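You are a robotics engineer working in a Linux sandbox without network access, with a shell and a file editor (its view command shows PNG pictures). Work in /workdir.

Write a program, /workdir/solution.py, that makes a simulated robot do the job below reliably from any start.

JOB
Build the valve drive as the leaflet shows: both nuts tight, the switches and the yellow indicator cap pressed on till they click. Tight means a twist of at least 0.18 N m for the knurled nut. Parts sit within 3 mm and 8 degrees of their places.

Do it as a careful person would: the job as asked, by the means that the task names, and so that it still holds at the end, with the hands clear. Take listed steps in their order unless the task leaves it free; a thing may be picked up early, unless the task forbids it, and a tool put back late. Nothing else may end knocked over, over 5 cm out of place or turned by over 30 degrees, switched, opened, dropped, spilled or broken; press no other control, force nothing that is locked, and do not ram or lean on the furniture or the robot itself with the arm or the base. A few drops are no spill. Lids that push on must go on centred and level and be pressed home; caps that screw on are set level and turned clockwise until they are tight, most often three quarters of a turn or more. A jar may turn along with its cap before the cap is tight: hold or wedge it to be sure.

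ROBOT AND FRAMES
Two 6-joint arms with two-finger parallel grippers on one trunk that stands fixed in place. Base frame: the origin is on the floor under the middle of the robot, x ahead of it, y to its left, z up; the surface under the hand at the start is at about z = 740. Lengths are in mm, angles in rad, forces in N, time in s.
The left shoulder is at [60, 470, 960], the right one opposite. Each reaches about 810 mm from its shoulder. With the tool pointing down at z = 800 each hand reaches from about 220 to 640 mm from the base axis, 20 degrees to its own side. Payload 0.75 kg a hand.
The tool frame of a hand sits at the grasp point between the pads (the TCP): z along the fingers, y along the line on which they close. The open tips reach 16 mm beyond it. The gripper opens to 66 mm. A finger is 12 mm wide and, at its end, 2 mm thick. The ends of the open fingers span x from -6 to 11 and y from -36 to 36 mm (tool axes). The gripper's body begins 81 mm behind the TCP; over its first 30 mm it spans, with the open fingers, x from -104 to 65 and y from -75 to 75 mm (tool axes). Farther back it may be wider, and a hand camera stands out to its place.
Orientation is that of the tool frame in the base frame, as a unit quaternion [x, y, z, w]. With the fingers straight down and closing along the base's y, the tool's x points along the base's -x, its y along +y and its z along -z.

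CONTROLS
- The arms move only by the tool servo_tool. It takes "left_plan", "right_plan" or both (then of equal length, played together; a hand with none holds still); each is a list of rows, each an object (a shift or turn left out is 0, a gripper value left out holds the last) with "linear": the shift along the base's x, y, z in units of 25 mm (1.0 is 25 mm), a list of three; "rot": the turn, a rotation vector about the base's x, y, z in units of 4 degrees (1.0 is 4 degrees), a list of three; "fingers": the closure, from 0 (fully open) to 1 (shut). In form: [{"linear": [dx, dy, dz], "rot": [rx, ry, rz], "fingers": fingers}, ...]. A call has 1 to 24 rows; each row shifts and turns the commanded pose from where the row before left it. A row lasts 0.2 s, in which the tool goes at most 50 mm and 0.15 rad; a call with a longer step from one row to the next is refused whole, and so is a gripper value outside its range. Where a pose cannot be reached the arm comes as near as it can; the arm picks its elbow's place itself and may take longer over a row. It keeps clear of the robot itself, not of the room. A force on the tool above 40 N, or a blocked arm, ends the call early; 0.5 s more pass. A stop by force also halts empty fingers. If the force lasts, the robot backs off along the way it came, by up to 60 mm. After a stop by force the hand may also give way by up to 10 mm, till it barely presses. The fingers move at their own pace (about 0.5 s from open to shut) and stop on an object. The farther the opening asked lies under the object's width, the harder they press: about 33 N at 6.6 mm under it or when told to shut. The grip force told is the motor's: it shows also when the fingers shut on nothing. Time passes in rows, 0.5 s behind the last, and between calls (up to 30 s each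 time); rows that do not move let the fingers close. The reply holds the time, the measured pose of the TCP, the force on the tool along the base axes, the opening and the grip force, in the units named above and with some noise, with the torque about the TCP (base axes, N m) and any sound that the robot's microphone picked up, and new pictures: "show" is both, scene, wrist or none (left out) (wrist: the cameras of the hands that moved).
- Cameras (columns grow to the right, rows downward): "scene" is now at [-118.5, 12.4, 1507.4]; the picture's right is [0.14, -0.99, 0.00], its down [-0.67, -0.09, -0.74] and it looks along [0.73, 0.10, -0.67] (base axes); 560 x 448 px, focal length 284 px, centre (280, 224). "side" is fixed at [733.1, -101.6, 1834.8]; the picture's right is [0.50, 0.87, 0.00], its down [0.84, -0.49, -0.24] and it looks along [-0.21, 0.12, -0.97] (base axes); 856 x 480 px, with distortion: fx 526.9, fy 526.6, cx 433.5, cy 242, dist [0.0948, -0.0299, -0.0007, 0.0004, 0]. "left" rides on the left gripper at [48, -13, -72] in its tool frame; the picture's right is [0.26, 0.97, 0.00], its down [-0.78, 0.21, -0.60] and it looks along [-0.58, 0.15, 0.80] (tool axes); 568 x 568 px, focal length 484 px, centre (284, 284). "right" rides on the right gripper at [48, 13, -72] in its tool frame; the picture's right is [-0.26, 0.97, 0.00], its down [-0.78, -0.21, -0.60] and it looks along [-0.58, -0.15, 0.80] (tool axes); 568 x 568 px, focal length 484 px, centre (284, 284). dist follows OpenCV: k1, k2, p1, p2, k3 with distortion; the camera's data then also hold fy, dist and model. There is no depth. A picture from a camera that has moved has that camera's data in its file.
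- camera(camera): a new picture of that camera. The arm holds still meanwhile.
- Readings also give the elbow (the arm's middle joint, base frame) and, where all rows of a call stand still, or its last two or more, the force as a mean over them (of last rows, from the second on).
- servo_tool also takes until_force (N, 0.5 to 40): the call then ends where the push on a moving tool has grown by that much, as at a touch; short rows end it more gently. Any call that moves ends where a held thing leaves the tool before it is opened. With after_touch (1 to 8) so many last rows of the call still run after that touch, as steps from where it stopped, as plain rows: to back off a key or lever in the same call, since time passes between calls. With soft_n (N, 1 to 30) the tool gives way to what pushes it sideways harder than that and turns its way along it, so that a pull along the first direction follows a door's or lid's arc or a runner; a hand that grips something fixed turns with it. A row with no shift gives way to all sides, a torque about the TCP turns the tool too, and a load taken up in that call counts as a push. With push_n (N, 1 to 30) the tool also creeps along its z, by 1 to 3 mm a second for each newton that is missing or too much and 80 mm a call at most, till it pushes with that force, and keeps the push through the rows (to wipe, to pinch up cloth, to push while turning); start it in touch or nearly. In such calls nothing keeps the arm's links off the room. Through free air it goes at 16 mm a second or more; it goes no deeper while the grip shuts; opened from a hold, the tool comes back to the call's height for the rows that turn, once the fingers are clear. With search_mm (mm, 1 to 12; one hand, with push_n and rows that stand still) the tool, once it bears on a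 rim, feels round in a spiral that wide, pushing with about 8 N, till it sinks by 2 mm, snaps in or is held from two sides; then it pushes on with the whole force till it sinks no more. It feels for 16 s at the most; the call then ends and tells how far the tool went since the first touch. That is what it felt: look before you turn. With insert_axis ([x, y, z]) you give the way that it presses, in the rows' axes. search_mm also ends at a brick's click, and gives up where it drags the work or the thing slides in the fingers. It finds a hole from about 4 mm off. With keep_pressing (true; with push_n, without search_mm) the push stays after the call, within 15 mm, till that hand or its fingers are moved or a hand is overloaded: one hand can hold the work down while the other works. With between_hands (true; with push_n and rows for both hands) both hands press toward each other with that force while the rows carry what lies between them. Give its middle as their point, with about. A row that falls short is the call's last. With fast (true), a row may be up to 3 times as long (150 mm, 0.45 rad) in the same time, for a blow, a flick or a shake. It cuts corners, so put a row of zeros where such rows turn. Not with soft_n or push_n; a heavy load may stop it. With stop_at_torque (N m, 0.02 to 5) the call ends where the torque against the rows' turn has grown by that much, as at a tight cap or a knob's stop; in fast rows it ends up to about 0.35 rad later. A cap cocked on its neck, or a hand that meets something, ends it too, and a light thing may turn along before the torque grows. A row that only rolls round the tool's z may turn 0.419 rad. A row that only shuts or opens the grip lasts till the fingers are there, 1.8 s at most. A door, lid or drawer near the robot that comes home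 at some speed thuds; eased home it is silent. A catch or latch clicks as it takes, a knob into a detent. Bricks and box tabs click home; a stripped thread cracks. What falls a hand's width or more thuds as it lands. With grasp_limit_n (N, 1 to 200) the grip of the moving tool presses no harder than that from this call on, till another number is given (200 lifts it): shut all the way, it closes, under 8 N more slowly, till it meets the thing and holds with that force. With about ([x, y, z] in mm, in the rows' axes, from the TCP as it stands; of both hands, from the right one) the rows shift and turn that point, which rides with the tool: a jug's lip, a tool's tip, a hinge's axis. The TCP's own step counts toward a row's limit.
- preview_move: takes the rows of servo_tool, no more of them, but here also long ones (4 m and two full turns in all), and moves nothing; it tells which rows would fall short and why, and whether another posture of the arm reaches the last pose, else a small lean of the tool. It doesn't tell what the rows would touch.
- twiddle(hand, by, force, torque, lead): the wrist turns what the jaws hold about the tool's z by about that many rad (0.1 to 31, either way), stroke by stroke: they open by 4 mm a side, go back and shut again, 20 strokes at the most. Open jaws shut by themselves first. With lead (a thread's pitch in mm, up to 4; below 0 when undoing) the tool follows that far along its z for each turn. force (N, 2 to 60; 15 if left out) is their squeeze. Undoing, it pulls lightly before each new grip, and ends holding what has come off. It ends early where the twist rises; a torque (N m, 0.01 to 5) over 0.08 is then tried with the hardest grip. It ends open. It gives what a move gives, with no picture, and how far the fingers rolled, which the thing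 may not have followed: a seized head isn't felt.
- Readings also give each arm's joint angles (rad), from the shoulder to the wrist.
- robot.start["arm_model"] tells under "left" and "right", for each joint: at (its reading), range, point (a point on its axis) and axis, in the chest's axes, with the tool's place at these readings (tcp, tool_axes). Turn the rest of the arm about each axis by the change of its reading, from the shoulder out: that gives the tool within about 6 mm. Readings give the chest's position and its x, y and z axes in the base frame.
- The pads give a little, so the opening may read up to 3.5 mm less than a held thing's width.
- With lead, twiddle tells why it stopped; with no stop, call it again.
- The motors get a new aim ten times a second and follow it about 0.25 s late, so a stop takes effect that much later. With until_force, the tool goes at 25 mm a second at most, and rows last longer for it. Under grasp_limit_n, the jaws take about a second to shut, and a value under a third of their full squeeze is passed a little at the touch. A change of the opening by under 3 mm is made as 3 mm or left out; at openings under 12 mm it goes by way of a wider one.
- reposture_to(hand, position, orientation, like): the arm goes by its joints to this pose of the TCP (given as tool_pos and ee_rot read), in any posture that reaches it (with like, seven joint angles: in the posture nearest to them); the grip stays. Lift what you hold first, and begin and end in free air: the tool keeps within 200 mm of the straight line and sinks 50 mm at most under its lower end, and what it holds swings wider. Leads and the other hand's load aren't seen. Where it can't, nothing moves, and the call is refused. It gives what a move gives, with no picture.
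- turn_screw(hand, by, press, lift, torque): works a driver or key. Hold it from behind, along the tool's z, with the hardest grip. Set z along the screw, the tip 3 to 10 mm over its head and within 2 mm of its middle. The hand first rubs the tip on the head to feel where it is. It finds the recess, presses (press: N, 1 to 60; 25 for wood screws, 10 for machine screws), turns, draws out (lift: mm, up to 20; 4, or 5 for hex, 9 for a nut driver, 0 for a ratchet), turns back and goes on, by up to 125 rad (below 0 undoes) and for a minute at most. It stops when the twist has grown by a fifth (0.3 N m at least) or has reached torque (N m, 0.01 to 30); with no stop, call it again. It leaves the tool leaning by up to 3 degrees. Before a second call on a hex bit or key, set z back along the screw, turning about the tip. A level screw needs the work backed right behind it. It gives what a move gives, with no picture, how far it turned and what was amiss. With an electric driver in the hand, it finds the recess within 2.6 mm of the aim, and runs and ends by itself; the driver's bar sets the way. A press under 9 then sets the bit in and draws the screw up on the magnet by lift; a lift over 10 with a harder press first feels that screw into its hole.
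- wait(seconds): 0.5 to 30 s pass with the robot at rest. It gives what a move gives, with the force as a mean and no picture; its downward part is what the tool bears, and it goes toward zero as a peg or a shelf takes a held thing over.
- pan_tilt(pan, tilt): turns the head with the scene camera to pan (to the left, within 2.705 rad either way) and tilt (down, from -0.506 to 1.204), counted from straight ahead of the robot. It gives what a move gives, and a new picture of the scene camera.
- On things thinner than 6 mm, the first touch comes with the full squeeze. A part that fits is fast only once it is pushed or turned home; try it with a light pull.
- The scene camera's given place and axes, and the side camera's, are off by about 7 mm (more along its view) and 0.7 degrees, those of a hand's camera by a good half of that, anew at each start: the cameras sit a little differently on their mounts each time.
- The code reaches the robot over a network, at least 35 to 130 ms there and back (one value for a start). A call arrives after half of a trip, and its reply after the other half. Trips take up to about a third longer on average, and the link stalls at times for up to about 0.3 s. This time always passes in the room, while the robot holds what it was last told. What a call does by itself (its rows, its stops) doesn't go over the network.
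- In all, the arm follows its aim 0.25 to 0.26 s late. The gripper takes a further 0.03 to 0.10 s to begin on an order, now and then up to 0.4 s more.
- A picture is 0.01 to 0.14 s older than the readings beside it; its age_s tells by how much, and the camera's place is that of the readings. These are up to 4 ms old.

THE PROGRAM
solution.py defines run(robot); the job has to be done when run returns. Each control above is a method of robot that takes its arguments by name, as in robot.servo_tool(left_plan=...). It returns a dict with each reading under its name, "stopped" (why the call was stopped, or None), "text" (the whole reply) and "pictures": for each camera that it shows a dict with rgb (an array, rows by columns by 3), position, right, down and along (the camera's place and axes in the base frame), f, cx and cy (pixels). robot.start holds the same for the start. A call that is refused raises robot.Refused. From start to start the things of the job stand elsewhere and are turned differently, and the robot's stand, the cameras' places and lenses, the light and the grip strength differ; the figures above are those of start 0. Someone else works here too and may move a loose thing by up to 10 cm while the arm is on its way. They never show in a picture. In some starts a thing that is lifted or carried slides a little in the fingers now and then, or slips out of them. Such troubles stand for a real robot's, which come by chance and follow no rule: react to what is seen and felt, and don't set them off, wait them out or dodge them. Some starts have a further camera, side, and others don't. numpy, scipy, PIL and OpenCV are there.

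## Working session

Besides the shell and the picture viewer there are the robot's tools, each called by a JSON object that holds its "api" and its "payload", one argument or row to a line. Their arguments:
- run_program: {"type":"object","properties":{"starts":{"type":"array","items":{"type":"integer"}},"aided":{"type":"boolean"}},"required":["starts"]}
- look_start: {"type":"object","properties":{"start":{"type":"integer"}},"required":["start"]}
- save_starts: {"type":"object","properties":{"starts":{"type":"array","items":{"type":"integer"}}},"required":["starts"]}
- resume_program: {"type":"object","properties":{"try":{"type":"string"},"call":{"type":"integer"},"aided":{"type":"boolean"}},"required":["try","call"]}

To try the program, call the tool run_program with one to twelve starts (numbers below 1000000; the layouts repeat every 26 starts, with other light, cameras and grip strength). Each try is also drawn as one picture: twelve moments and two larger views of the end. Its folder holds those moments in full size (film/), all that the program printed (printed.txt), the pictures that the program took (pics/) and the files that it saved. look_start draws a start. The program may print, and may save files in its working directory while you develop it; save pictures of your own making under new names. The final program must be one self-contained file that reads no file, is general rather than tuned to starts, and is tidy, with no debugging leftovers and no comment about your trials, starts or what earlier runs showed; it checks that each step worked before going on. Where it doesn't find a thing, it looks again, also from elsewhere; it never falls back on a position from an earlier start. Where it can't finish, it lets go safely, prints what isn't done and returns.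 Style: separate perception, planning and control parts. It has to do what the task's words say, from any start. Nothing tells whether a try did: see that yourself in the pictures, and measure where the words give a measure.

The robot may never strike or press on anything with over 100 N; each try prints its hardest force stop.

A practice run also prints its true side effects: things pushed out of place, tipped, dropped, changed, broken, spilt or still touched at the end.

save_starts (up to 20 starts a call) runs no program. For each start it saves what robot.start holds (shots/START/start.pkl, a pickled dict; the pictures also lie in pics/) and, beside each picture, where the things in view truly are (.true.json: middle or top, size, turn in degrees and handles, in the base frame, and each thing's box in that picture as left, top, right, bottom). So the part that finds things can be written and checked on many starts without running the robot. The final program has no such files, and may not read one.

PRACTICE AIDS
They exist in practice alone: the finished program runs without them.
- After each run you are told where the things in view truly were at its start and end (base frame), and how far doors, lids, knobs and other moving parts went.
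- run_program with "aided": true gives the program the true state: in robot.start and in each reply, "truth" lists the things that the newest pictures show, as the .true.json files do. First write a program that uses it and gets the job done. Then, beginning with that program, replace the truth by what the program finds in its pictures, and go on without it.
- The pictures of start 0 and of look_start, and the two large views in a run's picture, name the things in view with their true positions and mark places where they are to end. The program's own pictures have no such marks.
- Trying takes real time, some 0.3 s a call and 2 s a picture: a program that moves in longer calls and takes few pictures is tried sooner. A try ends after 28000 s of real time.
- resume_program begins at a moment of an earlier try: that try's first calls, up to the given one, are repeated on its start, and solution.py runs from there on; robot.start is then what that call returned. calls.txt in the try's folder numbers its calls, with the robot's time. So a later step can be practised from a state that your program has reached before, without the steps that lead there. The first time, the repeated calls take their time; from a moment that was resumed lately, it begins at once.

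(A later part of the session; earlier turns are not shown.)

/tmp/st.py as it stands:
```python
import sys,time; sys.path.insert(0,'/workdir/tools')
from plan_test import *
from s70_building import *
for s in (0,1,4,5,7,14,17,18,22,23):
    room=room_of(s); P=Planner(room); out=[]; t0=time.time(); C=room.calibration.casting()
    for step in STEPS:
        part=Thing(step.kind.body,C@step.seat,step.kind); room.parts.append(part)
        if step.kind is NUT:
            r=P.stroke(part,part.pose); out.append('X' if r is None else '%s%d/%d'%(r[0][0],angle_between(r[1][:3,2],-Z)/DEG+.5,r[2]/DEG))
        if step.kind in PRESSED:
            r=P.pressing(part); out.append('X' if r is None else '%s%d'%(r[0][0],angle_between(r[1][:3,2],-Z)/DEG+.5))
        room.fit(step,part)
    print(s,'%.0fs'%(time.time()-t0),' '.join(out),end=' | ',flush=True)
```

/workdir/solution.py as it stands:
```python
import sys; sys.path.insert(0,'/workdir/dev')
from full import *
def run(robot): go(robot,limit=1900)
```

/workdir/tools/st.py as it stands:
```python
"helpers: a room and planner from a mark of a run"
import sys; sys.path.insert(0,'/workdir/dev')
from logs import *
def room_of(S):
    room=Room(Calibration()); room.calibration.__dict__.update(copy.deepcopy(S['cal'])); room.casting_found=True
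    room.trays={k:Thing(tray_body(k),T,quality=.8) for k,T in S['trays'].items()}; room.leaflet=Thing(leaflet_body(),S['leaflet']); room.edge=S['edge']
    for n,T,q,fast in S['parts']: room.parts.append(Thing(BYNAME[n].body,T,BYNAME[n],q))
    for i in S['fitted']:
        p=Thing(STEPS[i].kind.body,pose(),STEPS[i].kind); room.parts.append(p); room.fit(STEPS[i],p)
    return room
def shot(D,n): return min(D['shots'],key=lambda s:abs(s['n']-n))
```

```bash
cd /workdir; sed -n 40,90p tools/bench.py; time python3 tools/close.py 2>&1 | cut -c1-260
```

```text
        if k is None or 'centre' not in t: continue
        c=apply(sh['frame'],t['centre']); l=apply(inv(room.calibration.casting()),c)
        if any(s.kind.name.split()[-1]==k.name.split()[-1] and norm(l-s.seat[:3,3]-s.kind.height/2*Z)<7 for s in room.fitted): continue
        out.append((k,c,t.get('tilt',0)))
    return out
def same(a,b): return a is b or (a in CAMS and b in CAMS)
def one(a):
    i,sh=a; room,p=setup(sh); room.parts=[]; t0=time.process_time(); T=truths(sh,room); rows=[]
    kinds=[k for k in KINDS if room.missing(k)>0]
    if ONLY: kinds=[k for k in kinds if k.name in ONLY]
    if sh.get('tag'):
        kinds=[BYNAME[sh['tag'][5:]]]; room.missing=lambda k:3; room.lost[kinds[0]]=np.zeros(3)
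    spot_parts(p,room,kinds,np.random.default_rng(0),bool(sh.get('tag'))); used=set()
    for k,c,tilt in T:
        if not any(same(k,x) for x in kinds): continue
        near=[q for q in room.parts if same(q.kind,k) and norm(q.middle-c)<25]
        pts=c+(k.radius*(.5 if k is TOP_PLATE else 1))*np.array([[1,0,0],[-1,0,0],[0,1,0],[0,-1,0],[0,0,0]])
        vis=p.shows(apply(inv(p.camera),pts),8).all() and norm(c-p.camera[:3,3])<420
        for th in room.things():
            if th.kind is None and th not in room.trays.values(): vis=vis and not th.body.hides(apply(inv(th.pose),pts+3*Z),apply(inv(th.pose),p.camera[:3,3])).sum()>1
        if near:
            q=min(near,key=lambda q:norm(q.middle-c)); used.add(id(q)); e=norm(q.middle-c); dt=angle_between(q.pose[:3,2],Z)/DEG
            dt=min(abs(dt-tilt),abs(180-dt-tilt) if k.reversible else 999)
            rows.append((i,q.kind.name,'ok' if e<7 and dt<12 else 'off',q.quality,e,c,q.pose,tilt))
        elif vis and not(sh.get('tag') and k in CAMS and any(q.kind in CAMS for q in room.parts)): rows.append((i,k.name,'miss',0,0,c,None,tilt))
    rows+=[(i,q.kind.name,'false',q.quality,0,q.middle,q.pose,0) for q in room.parts if id(q) not in used]
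    return rows,time.process_time()-t0
def show(which,rows,half=55,cols=8,size=170):
    C=cases(which); ims=[]
    for i,name,what,q,e,c,T,tilt in rows:
        room,p=setup(C[i]); b=inv(p.camera); u=p.project(apply(b,c)); h=max(half,int(1.5*max(BYNAME[name].radius,BYNAME[name].height/2)*p.focal/apply(b,c)[2]))
        im=np.ascontiguousarray((255*(p.rgb[...,::-1]/255.)**.65).astype(np.uint8)); s=size/(2*h)
        im=cv2.warpAffine(im,np.array([[s,0,size/2-s*u[0]],[0,s,size/2-s*u[1]]]),(size,size))
        if T is not None:
            for x in visible_edges(p,BYNAME[name].body,b@T)[2][::2]: cv2.circle(im,tuple(np.round(size/2+s*(x-u)).astype(int).tolist()),0,(0,0,255),-1)
        cv2.putText(im,'%d %s %s %.2f'%(i,name[:6],what,q),(2,11),0,.36,(255,0,255),1); cv2.putText(im,'e%.0f t%d'%(e,tilt),(2,size-4),0,.36,(255,0,255),1); ims.append(im)
    sheet(ims,cols)
if __name__=='__main__':
    which=sys.argv[1]; C=cases(which); step=int(sys.argv[2]) if len(sys.argv)>2 else 1
    with multiprocessing.Pool(2) as P: R=P.map(one,list(enumerate(C))[::step],4)
    rows=[r for x,_ in R for r in x]; pickle.dump(rows,open('/tmp/rows_%s.pkl'%which,'wb'))
    print(len(R),'pictures, cpu %.1f each'%np.mean([t for _,t in R]))
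    for k in KINDS:
        g=lambda w:[r[3] for r in rows if r[1]==k.name and r[2]==w]
        print('%-13s ok %3d (q10 %.2f) miss %3d off %2d %s false %2d %s'%(k.name,len(g('ok')),np.percentile(g('ok') or [0],10),len(g('miss')),len(g('off')),' '.join('%.2f'%x for x in sorted(g('off'))[-3:]),len(g('false')),' '.join('%.2f'%x for x in sorted(g('false'))[-3:])))
motor         n 22 q min/10/50 [0.76, 0.84, 0.87] bad [] | off8: lost 0 wrong []
white gear    n 23 q min/10/50 [0.49, 0.91, 0.93] bad [(33, np.float64(0.49), 2)] | off8: lost 2 wrong []
yellow gear   n 21 q min/10/50 [0.91, 0.92, 0.93] bad [] | off8: lost 0 wrong []
red gear      n 21 q min/10/50 [0.88, 0.92, 0.93] bad [] | off8: lost 0 wrong []
output wheel  n 22 q min/10/50 [0.44, 0.82, 0.86] bad [(215, np.float64(0.44), 10)] | off8: lost 1 wrong []
sleeve        n 45 q min/10/50 [0.69, 0.77, 0.81] bad [] | off8: lost 0 wrong []
top plate     n 44 q min/10/50 [0.56, 0.67, 0.79] bad [(99, np.float64(0.56), 1)] | off8: lost 1 wrong []
nut           n 45 q min/10/50 [0.65, 0.7, 0.77] bad [] | off8: lost 0 wrong []
switch        n 17 q min/10/50 [0.11, 0.16, 0.81] bad [(86, np.float64(0.16), 1), (87, np.float64(0.15), 2), (89, np.float64(0.16), 5), (283, np.float64(0.11), 10), (284, np.float64(0.18), 3)] | off8: lost 5 wrong []
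green cam     n  5 q min/10/50 [0.72, 0.72, 0.79] bad [] | off8: lost 0 wrong []
orange cam    n  3 q min/10/50 [0.75, 0.77, 0.81] bad [] | off8: lost 0 wrong []
indicator cap n  4 q min/10/50 [0.82, 0.82, 0.84] bad [] | off8: lost 0 wrong []
real	1m17.617s
user	2m0.370s
sys	0m4.288s
```

```bash
cd /workdir; time ONLY=nut python3 tools/bench.py scan 2>&1 | grep -E "pictures|nut"; ONLY=nut python3 tools/bench.py drop 2>&1 | grep -E "pictures|nut"; cat tools/build.py
```

```text
231 pictures, cpu 0.3 each
nut           ok 123 (q10 0.77) miss   1 off  4 0.83 0.91 0.92 false  0 
82 pictures, cpu 1.1 each
nut           ok   9 (q10 0.76) miss   0 off  2 0.84 0.91 false  1 0.48
"build.py [out]: joins src/ into one file and reports unused names"
import glob,re,sys,ast,collections
HEAD='''"""Builds the valve drive of the leaflet with two arms.

Models      the shapes of gripper, casting and parts, and the leaflet's steps
Perception  fits those shapes to the cameras' pictures, and calibrates the arms by them
Planning    chooses hands, grasps, regrasps, routes and viewpoints
Control     moves the arms, seats and fastens the parts, and checks each step
"""
'''
out=HEAD
for f in sorted(glob.glob('/workdir/src/s*.py')):
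    text=''.join(l for l in open(f) if '# LINK' not in l).strip('\n')
    out+=text+'\n\n\n'
out=re.sub(r'\n{4,}','\n\n\n',out).rstrip('\n')+'\n'
dst=sys.argv[1] if len(sys.argv)>1 else '/workdir/solution.py'
open(dst,'w').write(out); tree=ast.parse(out); compile(out,dst,'exec')
words=collections.Counter(re.findall(r'[A-Za-z_]\w*',out)); defs=set()
for n in ast.walk(tree):
    if isinstance(n,(ast.FunctionDef,ast.ClassDef)): defs.add(n.name)
    if isinstance(n,ast.Name) and isinstance(n.ctx,ast.Store): defs.add(n.id)
    if isinstance(n,ast.Attribute) and isinstance(n.ctx,ast.Store): defs.add(n.attr)
print(dst,len(out.splitlines()),'lines; unused:',[d for d in defs if words[d]<2 and d!='run'],'; long:',sum(len(l)>125 for l in out.splitlines()),'; log' if re.search(r'\blog\(',out.replace('np.log(','')) else '')
ns={}; exec(out,ns)
import builtins,symtable
def walk(t):
    for s in t.get_symbols():
        if t.get_name()!='top' and s.is_global() and s.is_referenced() and s.get_name() not in ns and not hasattr(builtins,s.get_name()): print('UNDEFINED',s.get_name(),'in',t.get_name())
    for c in t.get_children(): walk(c)
walk(symtable.symtable(out,dst,'exec'))
real	0m43.627s
user	1m10.731s
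sys	0m1.742s
```

```bash
cd /workdir; cp solution.py dev/wrapper.py; python3 tools/build.py; rm -rf /tmp/src_028; cp -r src /tmp/src_028; head -c 1500 runs/027_start96/calls.txt
```

```text
/workdir/solution.py 2994 lines; unused: [] ; long: 7 
1 0.8 s reposture_to
2 4.3 s servo_tool
3 5.1 s reposture_to
4 7.9 s servo_tool
5 9.1 s pan_tilt
6 9.3 s camera
7 9.7 s camera
8 13.4 s servo_tool
9 13.5 s camera
10 17.5 s servo_tool
11 17.5 s camera
12 19.6 s servo_tool
13 19.6 s camera
14 21.6 s servo_tool
15 21.7 s camera
16 24.4 s servo_tool
17 24.4 s camera
18 28.8 s servo_tool
19 28.9 s camera
20 32.0 s servo_tool
21 32.0 s camera
22 35.6 s servo_tool
23 35.7 s camera
24 39.8 s servo_tool
25 40.6 s reposture_to
26 44.0 s servo_tool
27 44.1 s camera
28 46.1 s servo_tool
29 46.1 s camera
30 48.1 s servo_tool
31 48.2 s camera
32 50.7 s servo_tool
33 50.8 s camera
34 54.2 s servo_tool
35 54.3 s camera
36 57.7 s servo_tool
37 57.8 s camera
38 61.4 s servo_tool
39 61.5 s camera
40 62.9 s servo_tool
41 64.5 s servo_tool
42 65.5 s servo_tool
43 66.3 s servo_tool
44 67.5 s servo_tool
45 69.1 s servo_tool
46 69.2 s camera
47 75.0 s servo_tool
48 76.4 s servo_tool
49 76.5 s camera
50 79.3 s servo_tool
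51 79.4 s camera
52 80.7 s servo_tool
53 81.5 s servo_tool
54 83.3 s servo_tool
55 84.7 s servo_tool
56 86.5 s servo_tool
57 88.8 s servo_tool
58 88.8 s camera
59 94.7 s servo_tool
60 96.6 s servo_tool
61 96.6 s camera
62 98.0 s servo_tool
63 99.3 s servo_tool
64 100.2 s servo_tool
65 101.2 s servo_tool
66 102.8 s servo_tool
67 102.8 s camera
68 106.8 s servo_tool
69 106.9 s camera
70 108.8 s servo_tool
71 108.9 s camera
72 110.1 s servo_tool
73 110.9 s servo_tool
74 112.5 s servo_tool
75 113.5 s servo_tool
76 115.0 s servo_tool
77 
```

{"api": "run_program", "payload": {
  "starts": [104]
}}

```text
start 104: the program ran to its end; ended at 934 s after 566 calls; force stops 0; side effects: none; picture: runs/028_start104/film.png
truly, at the start (base frame, mm): valve drive casting middle [476.0, 11.0, 788.0], turned 9.0 degrees; drive motor middle [600.0, 208.0, 759.0], turned 11.0 degrees; small gear middle [473.0, 256.0, 752.0], turned 36.0 degrees; medium gear middle [580.0, 318.0, 752.0], turned 35.0 degrees; large gear middle [554.0, 451.0, 747.0], turned -70.0 degrees; output wheel middle [483.0, 458.0, 774.0], turned -8.0 degrees; top plate middle [609.0, -309.0, 760.0], turned -77.0 degrees; spacer sleeve middle [426.0, 444.0, 766.0], turned 19.0 degrees; switch cam middle [479.0, -162.0, 749.0], turned 102.0 degrees; spacer sleeve middle [545.0, 257.0, 771.0], turned 38.0 degrees; switch cam middle [452.0, -243.0, 749.0], turned -102.0 degrees; knurled nut middle [426.0, -144.0, 753.0], turned -74.0 degrees; limit switch middle [631.0, -137.0, 746.0], turned -89.0 degrees; knurled nut middle [396.0, -279.0, 747.0], turned -93.0 degrees; limit switch middle [508.0, -383.0, 746.0], turned 175.0 degrees; indicator cap middle [435.0, -338.0, 752.0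], turned -94.0 degrees
truly, at the end (base frame, mm): valve drive casting middle [476.0, 10.0, 788.0], turned 9.0 degrees; drive motor middle [421.0, 2.0, 778.0], turned 20.0 degrees; small gear middle [442.0, 5.0, 793.0], turned -7.0 degrees; medium gear middle [466.0, 9.0, 800.0], turned -34.0 degrees; large gear middle [492.0, 13.0, 807.0], turned 174.0 degrees; output wheel middle [522.0, 17.0, 817.0], turned -93.0 degrees; top plate middle [476.0, 10.0, 822.0], turned 8.0 degrees; spacer sleeve middle [571.0, 25.0, 790.0], turned 28.0 degrees; switch cam middle [522.0, 15.0, 825.0], turned 8.0 degrees; spacer sleeve middle [381.0, -4.0, 790.0], turned -134.0 degrees; switch cam middle [522.0, 15.0, 834.0], turned 10.0 degrees; knurled nut middle [381.0, -4.0, 828.0], turned -12.0 degrees; limit switch middle [492.0, -4.0, 831.0], turned -171.0 degrees; knurled nut middle [571.0, 25.0, 828.0], turned -52.0 degrees; limit switch middle [488.0, 28.0, 831.0], turned 8.0 degrees; indicator cap middle [522.0, 17.0, 850.0], turned -171.0 degrees
The valve drive is built.
```

View /workdir/runs/028_start104/film.png

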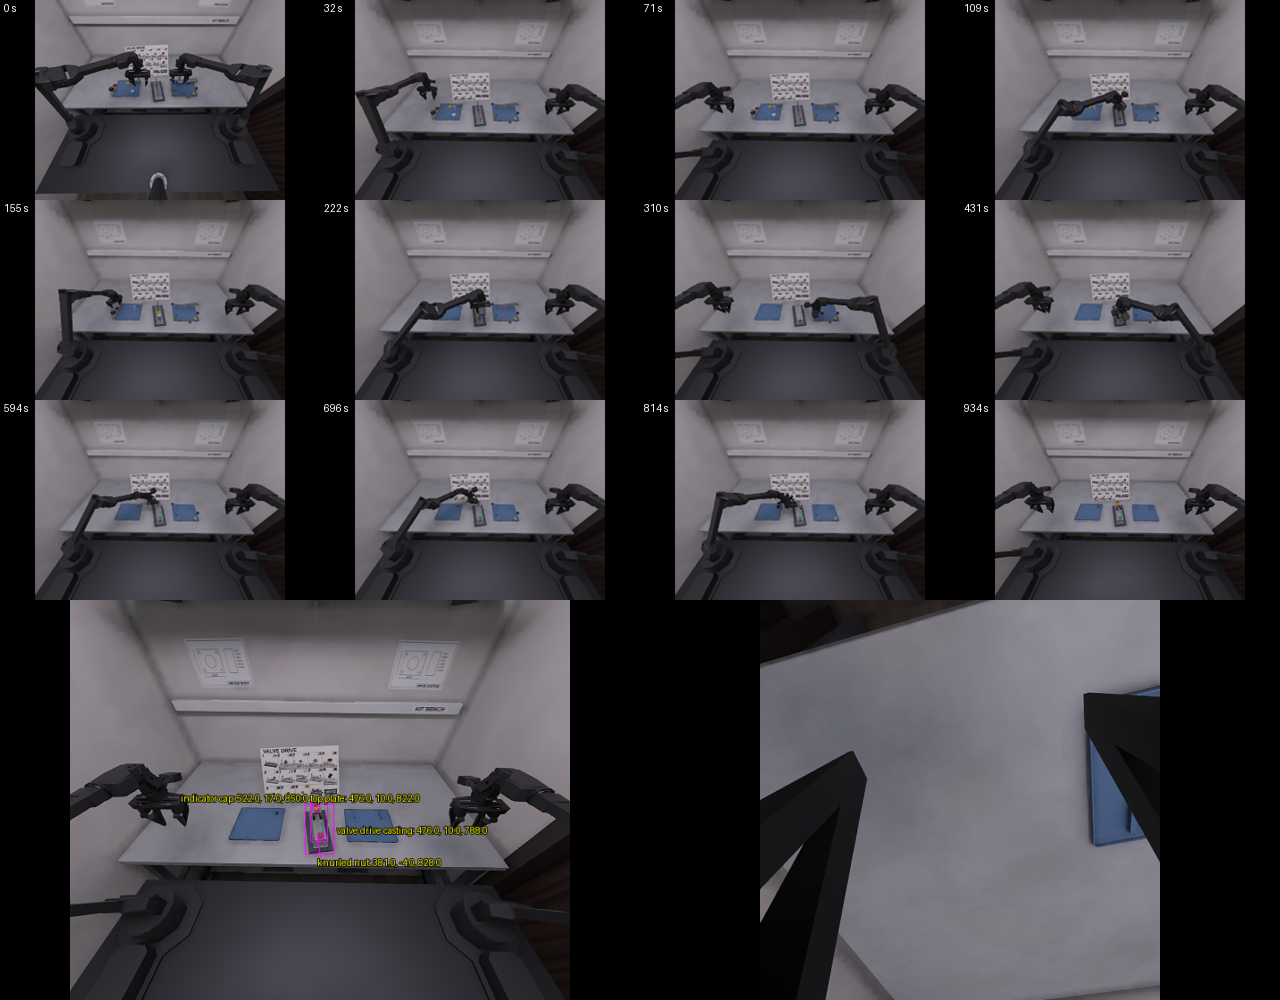

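```bash
cd /workdir; cp solution.py /workdir/dev/solution_028.py; cp dev/wrapper.py solution.py; sed -i 's/limit=1900/limit=2300/' solution.py dev/wrapper.py; cat solution.py
```

```text
import sys; sys.path.insert(0,'/workdir/dev')
from full import *
def run(robot): go(robot,limit=2300)
```

{"api": "run_program", "payload": {
  "starts": [111,106,112,115,122,129,118,123,108,126,117,110],
  "aided": true
}}

```text
start 111: the program ran to its end; ended at 1155 s after 720 calls; force stops 0; side effects: none; picture: runs/029_start111/film.png
truly, at the start (base frame, mm): valve drive casting middle [539.0, -65.0, 788.0], turned 177.0 degrees; drive motor middle [539.0, 372.0, 759.0], turned 25.0 degrees; small gear middle [490.0, 260.0, 752.0], turned -60.0 degrees; medium gear middle [651.0, 377.0, 752.0], turned -107.0 degrees; large gear middle [572.0, 195.0, 752.0], turned 79.0 degrees; output wheel middle [575.0, 271.0, 779.0], turned -146.0 degrees; top plate middle [664.0, -296.0, 759.0], turned 79.0 degrees; spacer sleeve middle [447.0, 318.0, 766.0], turned 80.0 degrees; switch cam middle [564.0, -434.0, 744.0], turned 158.0 degrees; spacer sleeve middle [668.0, 299.0, 771.0], turned -39.0 degrees; switch cam middle [656.0, -451.0, 744.0], turned -43.0 degrees; knurled nut middle [450.0, -279.0, 750.0], turned -120.0 degrees; limit switch middle [479.0, -374.0, 751.0], turned -87.0 degrees; knurled nut middle [452.0, -453.0, 747.0], turned -33.0 degrees; limit switch middle [541.0, -385.0, 751.0], turned -96.0 degrees; indicator cap middle [549.0, -344.0, 752.0], turned -177.0 degrees
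truly, at the end (base frame, mm): valve drive casting middle [538.0, -66.0, 788.0], turned 177.0 degrees; drive motor middle [593.0, -69.0, 778.0], turned 43.0 degrees; small gear middle [572.0, -68.0, 793.0], turned -101.0 degrees; medium gear middle [548.0, -67.0, 800.0], turned -6.0 degrees; large gear middle [521.0, -65.0, 807.0], turned 6.0 degrees; output wheel middle [491.0, -64.0, 817.0], turned 142.0 degrees; top plate middle [538.0, -66.0, 822.0], turned 177.0 degrees; spacer sleeve middle [442.0, -61.0, 790.0], turned -27.0 degrees; switch cam middle [491.0, -62.0, 825.0], turned 177.0 degrees; spacer sleeve middle [634.0, -71.0, 790.0], turned -7.0 degrees; switch cam middle [491.0, -62.0, 834.0], turned 176.0 degrees; knurled nut middle [634.0, -72.0, 828.0], turned 82.0 degrees; limit switch middle [524.0, -50.0, 831.0], turned -3.0 degrees; knurled nut middle [442.0, -61.0, 828.0], turned -119.0 degrees; limit switch middle [523.0, -82.0, 831.0], turned 177.0 degrees; indicator cap middle [491.0, -64.0, 850.0], turned 177.0 degrees
fitted 15 setbacks 3 1155s cpu 101 MB 245

start 106: the program ran to its end; ended at 1202 s after 689 calls; force stops 1, the hardest at 41 N; side effects: none; picture: runs/029_start106/film.png
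truly, at the start (base frame, mm): valve drive casting middle [416.0, 132.0, 788.0], turned 42.0 degrees; drive motor middle [431.0, 496.0, 759.0], turned -103.0 degrees; small gear middle [382.0, 415.0, 752.0], turned -26.0 degrees; medium gear middle [353.0, 349.0, 752.0], turned 22.0 degrees; large gear middle [433.0, 554.0, 747.0], turned -72.0 degrees; output wheel middle [305.0, 552.0, 774.0], turned 162.0 degrees; top plate middle [524.0, -161.0, 757.0], turned 158.0 degrees; spacer sleeve middle [438.0, 302.0, 771.0], turned 4.0 degrees; switch cam middle [421.0, -111.0, 749.0], turned -76.0 degrees; spacer sleeve middle [426.0, 379.0, 771.0], turned 27.0 degrees; switch cam middle [437.0, -59.0, 749.0], turned -174.0 degrees; knurled nut middle [473.0, -303.0, 747.0], turned -129.0 degrees; limit switch middle [345.0, -177.0, 754.0], turned -90.0 degrees; knurled nut middle [333.0, -134.0, 752.0], turned -163.0 degrees; limit switch middle [384.0, -144.0, 751.0], turned 80.0 degrees; indicator cap middle [392.0, -297.0, 747.0], turned 116.0 degrees
truly, at the end (base frame, mm): valve drive casting middle [415.0, 132.0, 788.0], turned 42.0 degrees; drive motor middle [374.0, 95.0, 778.0], turned -66.0 degrees; small gear middle [390.0, 109.0, 793.0], turned 40.0 degrees; medium gear middle [408.0, 125.0, 800.0], turned -91.0 degrees; large gear middle [427.0, 143.0, 807.0], turned -99.0 degrees; output wheel middle [450.0, 163.0, 817.0], turned -156.0 degrees; top plate middle [415.0, 131.0, 822.0], turned 42.0 degrees; spacer sleeve middle [344.0, 67.0, 790.0], turned 46.0 degrees; switch cam middle [452.0, 162.0, 825.0], turned 42.0 degrees; spacer sleeve middle [486.0, 197.0, 790.0], turned 70.0 degrees; switch cam middle [452.0, 162.0, 834.0], turned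 46.0 degrees; knurled nut middle [486.0, 197.0, 828.0], turned -105.0 degrees; limit switch middle [415.0, 152.0, 831.0], turned 41.0 degrees; knurled nut middle [344.0, 67.0, 828.0], turned -122.0 degrees; limit switch middle [436.0, 129.0, 831.0], turned -138.0 degrees; indicator cap middle [450.0, 163.0, 850.0], turned -137.0 degrees
fitted 15 setbacks 2 1202s cpu 104 MB 249

start 112: the program ran to its end; ended at 494 s after 343 calls; force stops 0; side effects: none; picture: runs/029_start112/film.png
truly, at the start (base frame, mm): valve drive casting middle [507.0, 130.0, 788.0], turned 165.0 degrees; drive motor middle [519.0, 448.0, 759.0], turned 150.0 degrees; small gear middle [542.0, 558.0, 747.0], turned -144.0 degrees; medium gear middle [459.0, 496.0, 752.0], turned -115.0 degrees; large gear middle [457.0, 404.0, 752.0], turned -32.0 degrees; output wheel middle [520.0, 297.0, 779.0], turned -9.0 degrees; top plate middle [631.0, -126.0, 756.0], turned 4.0 degrees; spacer sleeve middle [633.0, 493.0, 766.0], turned 145.0 degrees; switch cam middle [517.0, -172.0, 749.0], turned 23.0 degrees; spacer sleeve middle [570.0, 400.0, 771.0], turned -19.0 degrees; switch cam middle [449.0, -193.0, 749.0], turned -101.0 degrees; knurled nut middle [476.0, -42.0, 753.0], turned -102.0 degrees; limit switch middle [469.0, -295.0, 746.0], turned -150.0 degrees; knurled nut middle [576.0, -198.0, 752.0], turned 62.0 degrees; limit switch middle [398.0, -270.0, 746.0], turned 70.0 degrees; indicator cap middle [576.0, -50.0, 752.0], turned 132.0 degrees
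truly, at the end (base frame, mm): valve drive casting middle [507.0, 130.0, 788.0], turned 165.0 degrees; drive motor middle [559.0, 116.0, 778.0], turned 95.0 degrees; small gear middle [540.0, 121.0, 793.0], turned -163.0 degrees; medium gear middle [516.0, 127.0, 800.0], turned -154.0 degrees; large gear middle [490.0, 134.0, 807.0], turned 15.0 degrees; output wheel middle [461.0, 142.0, 817.0], turned -143.0 degrees; top plate middle [422.0, 31.0, 747.0], turned 154.0 degrees; spacer sleeve middle [413.0, 154.0, 790.0], turned 101.0 degrees; switch cam middle [517.0, -172.0, 749.0], turned 23.0 degrees; spacer sleeve middle [600.0, 105.0, 790.0], turned -74.0 degrees; switch cam middle [449.0, -193.0, 749.0], turned -101.0 degrees; knurled nut middle [476.0, -42.0, 753.0], turned -102.0 degrees; limit switch middle [469.0, -295.0, 746.0], turned -150.0 degrees; knurled nut middle [576.0, -198.0, 752.0], turned 62.0 degrees; limit switch middle [398.0, -270.0, 746.0], turned 70.0 degrees; indicator cap middle [576.0, -50.0, 752.0], turned 132.0 degrees
fitted 7 setbacks 2 494s cpu 63 MB 237 ^
RuntimeError: setbacks

start 115: the program ran to its end; ended at 1197 s after 725 calls; force stops 1, the hardest at 40 N; side effects: none; picture: runs/029_start115/film.png
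truly, at the start (base frame, mm): valve drive casting middle [455.0, 82.0, 788.0], turned 17.0 degrees; drive motor middle [500.0, 365.0, 759.0], turned 36.0 degrees; small gear middle [496.0, 296.0, 752.0], turned -26.0 degrees; medium gear middle [589.0, 344.0, 752.0], turned 87.0 degrees; large gear middle [426.0, 464.0, 747.0], turned -53.0 degrees; output wheel middle [597.0, 271.0, 779.0], turned -154.0 degrees; top plate middle [600.0, -209.0, 760.0], turned 113.0 degrees; spacer sleeve middle [441.0, 341.0, 771.0], turned 134.0 degrees; switch cam middle [505.0, -282.0, 749.0], turned 87.0 degrees; spacer sleeve middle [505.0, 223.0, 771.0], turned -130.0 degrees; switch cam middle [440.0, -150.0, 749.0], turned -120.0 degrees; knurled nut middle [592.0, -385.0, 747.0], turned 61.0 degrees; limit switch middle [440.0, -267.0, 754.0], turned -90.0 degrees; knurled nut middle [381.0, -214.0, 747.0], turned 76.0 degrees; limit switch middle [501.0, -400.0, 746.0], turned 39.0 degrees; indicator cap middle [432.0, -392.0, 747.0], turned 165.0 degrees
truly, at the end (base frame, mm): valve drive casting middle [452.0, 86.0, 788.0], turned 15.0 degrees; drive motor middle [400.0, 71.0, 778.0], turned 51.0 degrees; small gear middle [420.0, 77.0, 793.0], turned -171.0 degrees; medium gear middle [443.0, 83.0, 800.0], turned -3.0 degrees; large gear middle [469.0, 90.0, 807.0], turned -112.0 degrees; output wheel middle [498.0, 98.0, 817.0], turned 60.0 degrees; top plate middle [452.0, 85.0, 822.0], turned 14.0 degrees; spacer sleeve middle [545.0, 110.0, 790.0], turned 109.0 degrees; switch cam middle [498.0, 96.0, 825.0], turned 12.0 degrees; spacer sleeve middle [360.0, 62.0, 790.0], turned -119.0 degrees; switch cam middle [498.0, 96.0, 834.0], turned 14.0 degrees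; knurled nut middle [545.0, 110.0, 828.0], turned 11.0 degrees; limit switch middle [469.0, 73.0, 831.0], turned 14.0 degrees; knurled nut middle [360.0, 61.0, 828.0], turned 23.0 degrees; limit switch middle [461.0, 104.0, 831.0], turned 14.0 degrees; indicator cap middle [498.0, 98.0, 850.0], turned -165.0 degrees
fitted 15 setbacks 1 1197s cpu 111 MB 255

start 122: the program ran to its end; ended at 1788 s after 1042 calls; force stops 0; side effects: none; picture: runs/029_start122/film.png
truly, at the start (base frame, mm): valve drive casting middle [577.0, 10.0, 788.0], turned 14.0 degrees; drive motor middle [480.0, 406.0, 754.0], turned 35.0 degrees; small gear middle [668.0, 399.0, 747.0], turned 17.0 degrees; medium gear middle [479.0, 157.0, 752.0], turned -97.0 degrees; large gear middle [557.0, 280.0, 752.0], turned -176.0 degrees; output wheel middle [674.0, 205.0, 774.0], turned -176.0 degrees; top plate middle [618.0, -442.0, 756.0], turned -83.0 degrees; spacer sleeve middle [623.0, 158.0, 771.0], turned 90.0 degrees; switch cam middle [528.0, -280.0, 749.0], turned -15.0 degrees; spacer sleeve middle [609.0, 324.0, 771.0], turned 77.0 degrees; switch cam middle [573.0, -272.0, 749.0], turned 34.0 degrees; knurled nut middle [496.0, -405.0, 752.0], turned -117.0 degrees; limit switch middle [438.0, -420.0, 746.0], turned 73.0 degrees; knurled nut middle [476.0, -262.0, 752.0], turned 43.0 degrees; limit switch middle [494.0, -368.0, 751.0], turned -91.0 degrees; indicator cap middle [530.0, -342.0, 752.0], turned -106.0 degrees
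truly, at the end (base frame, mm): valve drive casting middle [569.0, 24.0, 788.0], turned 10.0 degrees; drive motor middle [515.0, 14.0, 778.0], turned -155.0 degrees; small gear middle [536.0, 18.0, 793.0], turned -37.0 degrees; medium gear middle [559.0, 22.0, 800.0], turned 164.0 degrees; large gear middle [585.0, 27.0, 807.0], turned 22.0 degrees; output wheel middle [615.0, 32.0, 817.0], turned 136.0 degrees; top plate middle [570.0, 24.0, 822.0], turned 10.0 degrees; spacer sleeve middle [475.0, 7.0, 790.0], turned 64.0 degrees; switch cam middle [616.0, 30.0, 825.0], turned 11.0 degrees; spacer sleeve middle [664.0, 41.0, 790.0], turned -49.0 degrees; switch cam middle [616.0, 30.0, 834.0], turned 11.0 degrees; knurled nut middle [663.0, 41.0, 828.0], turned 91.0 degrees; limit switch middle [581.0, 42.0, 831.0], turned 10.0 degrees; knurled nut middle [474.0, 7.0, 828.0], turned 66.0 degrees; limit switch middle [586.0, 11.0, 831.0], turned 10.0 degrees; indicator cap middle [615.0, 32.0, 850.0], turned -171.0 degrees
fitted 15 setbacks 2 1788s cpu 121 MB 255

start 129: the program ran to its end; ended at 380 s after 242 calls; force stops 0; side effects: none; picture: runs/029_start129/film.png
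truly, at the start (base frame, mm): valve drive casting middle [494.0, 187.0, 788.0], turned -91.0 degrees; drive motor middle [612.0, 613.0, 754.0], turned 68.0 degrees; small gear middle [395.0, 389.0, 747.0], turned -41.0 degrees; medium gear middle [522.0, 373.0, 752.0], turned -19.0 degrees; large gear middle [493.0, 456.0, 752.0], turned -105.0 degrees; output wheel middle [581.0, 380.0, 779.0], turned -90.0 degrees; top plate middle [634.0, -169.0, 756.0], turned -59.0 degrees; spacer sleeve middle [438.0, 495.0, 771.0], turned -174.0 degrees; switch cam middle [540.0, -8.0, 749.0], turned -179.0 degrees; spacer sleeve middle [566.0, 454.0, 771.0], turned 163.0 degrees; switch cam middle [541.0, -188.0, 749.0], turned -60.0 degrees; knurled nut middle [588.0, 3.0, 752.0], turned 160.0 degrees; limit switch middle [452.0, -255.0, 746.0], turned -31.0 degrees; knurled nut middle [447.0, -116.0, 752.0], turned 170.0 degrees; limit switch middle [429.0, -5.0, 751.0], turned 73.0 degrees; indicator cap middle [515.0, -254.0, 747.0], turned 163.0 degrees
truly, at the end (base frame, mm): valve drive casting middle [494.0, 187.0, 788.0], turned -91.0 degrees; drive motor middle [495.0, 242.0, 778.0], turned -52.0 degrees; small gear middle [495.0, 221.0, 793.0], turned 26.0 degrees; medium gear middle [494.0, 197.0, 800.0], turned -149.0 degrees; large gear middle [494.0, 170.0, 807.0], turned -41.0 degrees; output wheel middle [493.0, 140.0, 817.0], turned 180.0 degrees; top plate middle [641.0, -159.0, 756.0], turned -27.0 degrees; spacer sleeve middle [493.0, 91.0, 790.0], turned -123.0 degrees; switch cam middle [539.0, -9.0, 749.0], turned -180.0 degrees; spacer sleeve middle [496.0, 283.0, 790.0], turned 48.0 degrees; switch cam middle [539.0, -189.0, 749.0], turned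 -61.0 degrees; knurled nut middle [588.0, 1.0, 752.0], turned 160.0 degrees; limit switch middle [452.0, -255.0, 746.0], turned -31.0 degrees; knurled nut middle [446.0, -117.0, 752.0], turned 169.0 degrees; limit switch middle [429.0, -6.0, 751.0], turned 73.0 degrees; indicator cap middle [515.0, -254.0, 747.0], turned 163.0 degrees
fitted 7 setbacks 5 380s cpu 59 MB 230 ^
RuntimeError: setbacks

start 118: the program ran to its end; ended at 1189 s after 738 calls; force stops 1, the hardest at 40 N; side effects: none; picture: runs/029_start118/film.png
truly, at the start (base frame, mm): valve drive casting middle [560.0, 94.0, 788.0], turned -4.0 degrees; drive motor middle [527.0, 425.0, 759.0], turned 120.0 degrees; small gear middle [476.0, 407.0, 752.0], turned -114.0 degrees; medium gear middle [527.0, 262.0, 752.0], turned 143.0 degrees; large gear middle [543.0, 330.0, 752.0], turned -75.0 degrees; output wheel middle [626.0, 270.0, 779.0], turned 97.0 degrees; top plate middle [660.0, -170.0, 760.0], turned -109.0 degrees; spacer sleeve middle [481.0, 348.0, 771.0], turned 64.0 degrees; switch cam middle [446.0, -201.0, 744.0], turned 171.0 degrees; spacer sleeve middle [610.0, 376.0, 771.0], turned 119.0 degrees; switch cam middle [552.0, -153.0, 749.0], turned -49.0 degrees; knurled nut middle [536.0, -207.0, 752.0], turned 41.0 degrees; limit switch middle [489.0, -201.0, 751.0], turned 57.0 degrees; knurled nut middle [486.0, -351.0, 747.0], turned 36.0 degrees; limit switch middle [567.0, -283.0, 751.0], turned 128.0 degrees; indicator cap middle [575.0, -352.0, 747.0], turned 124.0 degrees
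truly, at the end (base frame, mm): valve drive casting middle [559.0, 98.0, 788.0], turned -2.0 degrees; drive motor middle [503.0, 99.0, 778.0], turned 92.0 degrees; small gear middle [525.0, 99.0, 793.0], turned 175.0 degrees; medium gear middle [549.0, 98.0, 800.0], turned 139.0 degrees; large gear middle [576.0, 97.0, 807.0], turned -116.0 degrees; output wheel middle [605.0, 96.0, 817.0], turned 65.0 degrees; top plate middle [559.0, 97.0, 822.0], turned -2.0 degrees; spacer sleeve middle [463.0, 101.0, 790.0], turned 61.0 degrees; switch cam middle [605.0, 93.0, 825.0], turned -1.0 degrees; spacer sleeve middle [655.0, 94.0, 790.0], turned -164.0 degrees; switch cam middle [606.0, 93.0, 834.0], turned -2.0 degrees; knurled nut middle [463.0, 101.0, 828.0], turned -26.0 degrees; limit switch middle [572.0, 80.0, 831.0], turned 178.0 degrees; knurled nut middle [655.0, 94.0, 828.0], turned 92.0 degrees; limit switch middle [573.0, 112.0, 831.0], turned -2.0 degrees; indicator cap middle [605.0, 96.0, 850.0], turned 178.0 degrees
fitted 15 setbacks 2 1189s cpu 115 MB 255

start 123: the program ran to its end; ended at 1062 s after 652 calls; force stops 0; side effects: none; picture: runs/029_start123/film.png
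truly, at the start (base frame, mm): valve drive casting middle [498.0, 29.0, 788.0], turned 37.0 degrees; drive motor middle [437.0, 351.0, 759.0], turned 15.0 degrees; small gear middle [473.0, 302.0, 752.0], turned 165.0 degrees; medium gear middle [532.0, 327.0, 752.0], turned 41.0 degrees; large gear middle [545.0, 462.0, 747.0], turned 54.0 degrees; output wheel middle [632.0, 303.0, 774.0], turned -42.0 degrees; top plate middle [606.0, -286.0, 759.0], turned 149.0 degrees; spacer sleeve middle [521.0, 390.0, 771.0], turned -160.0 degrees; switch cam middle [434.0, -335.0, 749.0], turned 120.0 degrees; spacer sleeve middle [432.0, 453.0, 766.0], turned -22.0 degrees; switch cam middle [406.0, -270.0, 744.0], turned -113.0 degrees; knurled nut middle [427.0, -399.0, 747.0], turned -13.0 degrees; limit switch middle [512.0, -401.0, 746.0], turned -113.0 degrees; knurled nut middle [494.0, -167.0, 752.0], turned 150.0 degrees; limit switch middle [567.0, -403.0, 746.0], turned 121.0 degrees; indicator cap middle [451.0, -141.0, 752.0], turned -5.0 degrees
truly, at the end (base frame, mm): valve drive casting middle [498.0, 28.0, 788.0], turned 38.0 degrees; drive motor middle [455.0, -5.0, 778.0], turned -154.0 degrees; small gear middle [471.0, 7.0, 793.0], turned 125.0 degrees; medium gear middle [490.0, 22.0, 800.0], turned -17.0 degrees; large gear middle [512.0, 39.0, 807.0], turned -16.0 degrees; output wheel middle [535.0, 57.0, 817.0], turned -83.0 degrees; top plate middle [498.0, 27.0, 822.0], turned 38.0 degrees; spacer sleeve middle [423.0, -31.0, 790.0], turned 141.0 degrees; switch cam middle [537.0, 55.0, 825.0], turned 37.0 degrees; spacer sleeve middle [574.0, 87.0, 790.0], turned -134.0 degrees; switch cam middle [537.0, 56.0, 834.0], turned 38.0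 degrees; knurled nut middle [574.0, 87.0, 828.0], turned -76.0 degrees; limit switch middle [519.0, 23.0, 831.0], turned 38.0 degrees; knurled nut middle [423.0, -31.0, 828.0], turned 71.0 degrees; limit switch middle [499.0, 49.0, 831.0], turned 38.0 degrees; indicator cap middle [535.0, 57.0, 850.0], turned 38.0 degrees
fitted 15 setbacks 1 1062s cpu 112 MB 239

start 108: the program ran to its end; ended at 1147 s after 702 calls; force stops 0; side effects: none; picture: runs/029_start108/film.png
truly, at the start (base frame, mm): valve drive casting middle [540.0, -11.0, 788.0], turned 14.0 degrees; drive motor middle [633.0, 415.0, 754.0], turned -20.0 degrees; small gear middle [670.0, 172.0, 747.0], turned -6.0 degrees; medium gear middle [476.0, 208.0, 752.0], turned 133.0 degrees; large gear middle [447.0, 413.0, 747.0], turned -145.0 degrees; output wheel middle [582.0, 202.0, 779.0], turned -157.0 degrees; top plate middle [650.0, -417.0, 758.0], turned -112.0 degrees; spacer sleeve middle [528.0, 298.0, 771.0], turned 151.0 degrees; switch cam middle [518.0, -240.0, 749.0], turned 46.0 degrees; spacer sleeve middle [573.0, 338.0, 771.0], turned 157.0 degrees; switch cam middle [578.0, -320.0, 749.0], turned -128.0 degrees; knurled nut middle [622.0, -247.0, 752.0], turned 119.0 degrees; limit switch middle [515.0, -444.0, 746.0], turned -69.0 degrees; knurled nut middle [472.0, -388.0, 753.0], turned -101.0 degrees; limit switch middle [514.0, -370.0, 751.0], turned -40.0 degrees; indicator cap middle [692.0, -259.0, 747.0], turned -3.0 degrees
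truly, at the end (base frame, mm): valve drive casting middle [539.0, -10.0, 788.0], turned 14.0 degrees; drive motor middle [486.0, -23.0, 778.0], turned 70.0 degrees; small gear middle [506.0, -19.0, 793.0], turned -15.0 degrees; medium gear middle [529.0, -13.0, 800.0], turned 51.0 degrees; large gear middle [555.0, -6.0, 807.0], turned 111.0 degrees; output wheel middle [584.0, 1.0, 817.0], turned 143.0 degrees; top plate middle [538.0, -11.0, 822.0], turned 14.0 degrees; spacer sleeve middle [445.0, -34.0, 790.0], turned 116.0 degrees; switch cam middle [585.0, -1.0, 825.0], turned 14.0 degrees; spacer sleeve middle [632.0, 14.0, 790.0], turned 25.0 degrees; knurled nut middle [446.0, -34.0, 828.0], turned 112.0 degrees; limit switch middle [548.0, 8.0, 831.0], turned 14.0 degrees; knurled nut middle [632.0, 13.0, 828.0], turned 11.0 degrees; limit switch middle [556.0, -23.0, 831.0], turned 14.0 degrees; indicator cap middle [584.0, 1.0, 850.0], turned 16.0 degrees; drive fittings tray middle [565.0, -300.0, 747.0], turned -90.0 degrees
fitted 15 setbacks 1 1147s cpu 98 MB 239

start 126: the program ran to its end; ended at 1154 s after 682 calls; force stops 0; side effects: none; picture: runs/029_start126/film.png
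truly, at the start (base frame, mm): valve drive casting middle [516.0, -49.0, 788.0], turned 20.0 degrees; drive motor middle [464.0, 246.0, 759.0], turned 122.0 degrees; small gear middle [602.0, 254.0, 752.0], turned 87.0 degrees; medium gear middle [512.0, 187.0, 752.0], turned 65.0 degrees; large gear middle [549.0, 403.0, 747.0], turned 158.0 degrees; output wheel middle [452.0, 412.0, 774.0], turned 96.0 degrees; top plate middle [611.0, -350.0, 760.0], turned 90.0 degrees; spacer sleeve middle [610.0, 412.0, 766.0], turned -120.0 degrees; switch cam middle [489.0, -355.0, 749.0], turned 106.0 degrees; spacer sleeve middle [556.0, 299.0, 771.0], turned -71.0 degrees; switch cam middle [446.0, -190.0, 744.0], turned -32.0 degrees; knurled nut middle [618.0, -212.0, 752.0], turned 109.0 degrees; limit switch middle [447.0, -247.0, 746.0], turned 94.0 degrees; knurled nut middle [683.0, -320.0, 747.0], turned 95.0 degrees; limit switch middle [556.0, -453.0, 746.0], turned -121.0 degrees; indicator cap middle [521.0, -308.0, 752.0], turned -14.0 degrees
truly, at the end (base frame, mm): valve drive casting middle [516.0, -50.0, 788.0], turned 20.0 degrees; drive motor middle [464.0, -69.0, 778.0], turned 88.0 degrees; small gear middle [484.0, -61.0, 793.0], turned 7.0 degrees; medium gear middle [507.0, -53.0, 800.0], turned -21.0 degrees; large gear middle [532.0, -44.0, 807.0], turned 179.0 degrees; output wheel middle [560.0, -34.0, 817.0], turned 159.0 degrees; top plate middle [517.0, -50.0, 822.0], turned 20.0 degrees; spacer sleeve middle [606.0, -17.0, 790.0], turned 104.0 degrees; switch cam middle [561.0, -36.0, 825.0], turned 20.0 degrees; spacer sleeve middle [425.0, -83.0, 790.0], turned -145.0 degrees; switch cam middle [561.0, -36.0, 834.0], turned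 19.0 degrees; knurled nut middle [426.0, -83.0, 828.0], turned 112.0 degrees; limit switch middle [535.0, -60.0, 831.0], turned 20.0 degrees; knurled nut middle [606.0, -17.0, 828.0], turned 134.0 degrees; limit switch middle [524.0, -30.0, 831.0], turned -160.0 degrees; indicator cap middle [560.0, -34.0, 850.0], turned 19.0 degrees
fitted 15 setbacks 4 1154s cpu 129 MB 264

start 117: the program ran to its end; ended at 1179 s after 719 calls; force stops 0; side effects: none; picture: runs/029_start117/film.png
truly, at the start (base frame, mm): valve drive casting middle [553.0, 128.0, 788.0], turned 106.0 degrees; drive motor middle [578.0, 497.0, 759.0], turned 80.0 degrees; small gear middle [437.0, 457.0, 752.0], turned -99.0 degrees; medium gear middle [512.0, 379.0, 752.0], turned 59.0 degrees; large gear middle [529.0, 441.0, 752.0], turned 86.0 degrees; output wheel middle [494.0, 559.0, 774.0], turned -109.0 degrees; top plate middle [555.0, -88.0, 761.0], turned 0.0 degrees; spacer sleeve middle [506.0, 497.0, 771.0], turned 62.0 degrees; switch cam middle [564.0, -44.0, 749.0], turned -109.0 degrees; spacer sleeve middle [632.0, 411.0, 766.0], turned -152.0 degrees; switch cam middle [503.0, -150.0, 749.0], turned -90.0 degrees; knurled nut middle [394.0, -78.0, 747.0], turned -73.0 degrees; limit switch middle [422.0, -284.0, 746.0], turned 12.0 degrees; knurled nut middle [400.0, -174.0, 749.0], turned 70.0 degrees; limit switch middle [529.0, -299.0, 746.0], turned -129.0 degrees; indicator cap middle [635.0, -143.0, 747.0], turned -6.0 degrees
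truly, at the end (base frame, mm): valve drive casting middle [543.0, 124.0, 788.0], turned 100.0 degrees; drive motor middle [553.0, 70.0, 778.0], turned -9.0 degrees; small gear middle [549.0, 90.0, 793.0], turned 135.0 degrees; medium gear middle [545.0, 114.0, 800.0], turned 19.0 degrees; large gear middle [540.0, 140.0, 807.0], turned 45.0 degrees; output wheel middle [535.0, 170.0, 817.0], turned 100.0 degrees; top plate middle [544.0, 124.0, 822.0], turned 100.0 degrees; spacer sleeve middle [526.0, 219.0, 790.0], turned -52.0 degrees; switch cam middle [537.0, 171.0, 825.0], turned 101.0 degrees; spacer sleeve middle [561.0, 29.0, 790.0], turned 124.0 degrees; switch cam middle [537.0, 171.0, 834.0], turned 101.0 degrees; knurled nut middle [561.0, 29.0, 828.0], turned -121.0 degrees; limit switch middle [557.0, 141.0, 831.0], turned 100.0 degrees; knurled nut middle [526.0, 218.0, 828.0], turned -109.0 degrees; limit switch middle [525.0, 135.0, 831.0], turned 100.0 degrees; indicator cap middle [535.0, 170.0, 850.0], turned -80.0 degrees
fitted 15 setbacks 1 1179s cpu 102 MB 251

start 110: the program ran to its end; ended at 1209 s after 783 calls; force stops 0; side effects: none; picture: runs/029_start110/film.png
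truly, at the start (base frame, mm): valve drive casting middle [555.0, -16.0, 788.0], turned 134.0 degrees; drive motor middle [606.0, 186.0, 759.0], turned -10.0 degrees; small gear middle [499.0, 336.0, 752.0], turned -76.0 degrees; medium gear middle [570.0, 346.0, 752.0], turned -57.0 degrees; large gear middle [582.0, 283.0, 752.0], turned 163.0 degrees; output wheel middle [630.0, 412.0, 774.0], turned 80.0 degrees; top plate middle [614.0, -422.0, 757.0], turned 89.0 degrees; spacer sleeve middle [525.0, 267.0, 771.0], turned 107.0 degrees; switch cam middle [534.0, -363.0, 749.0], turned -52.0 degrees; spacer sleeve middle [593.0, 234.0, 771.0], turned 22.0 degrees; switch cam middle [684.0, -249.0, 744.0], turned -17.0 degrees; knurled nut middle [495.0, -210.0, 752.0], turned -90.0 degrees; limit switch middle [482.0, -405.0, 751.0], turned 176.0 degrees; knurled nut middle [601.0, -202.0, 752.0], turned 53.0 degrees; limit switch middle [542.0, -292.0, 751.0], turned 170.0 degrees; indicator cap middle [555.0, -454.0, 747.0], turned 65.0 degrees
truly, at the end (base frame, mm): valve drive casting middle [555.0, -15.0, 788.0], turned 134.0 degrees; drive motor middle [593.0, -55.0, 778.0], turned 45.0 degrees; small gear middle [579.0, -40.0, 793.0], turned -19.0 degrees; medium gear middle [562.0, -23.0, 800.0], turned 102.0 degrees; large gear middle [543.0, -3.0, 807.0], turned -135.0 degrees; output wheel middle [522.0, 18.0, 817.0], turned 34.0 degrees; top plate middle [555.0, -15.0, 822.0], turned 134.0 degrees; spacer sleeve middle [489.0, 54.0, 790.0], turned 66.0 degrees; switch cam middle [524.0, 20.0, 825.0], turned 134.0 degrees; spacer sleeve middle [623.0, -84.0, 790.0], turned 56.0 degrees; switch cam middle [524.0, 20.0, 834.0], turned 134.0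 degrees; knurled nut middle [488.0, 53.0, 828.0], turned -130.0 degrees; limit switch middle [534.0, -16.0, 831.0], turned 134.0 degrees; knurled nut middle [622.0, -84.0, 828.0], turned -22.0 degrees; limit switch middle [556.0, 6.0, 831.0], turned 134.0 degrees; indicator cap middle [522.0, 18.0, 850.0], turned 133.0 degrees
fitted 15 setbacks 1 1209s cpu 107 MB 246
```

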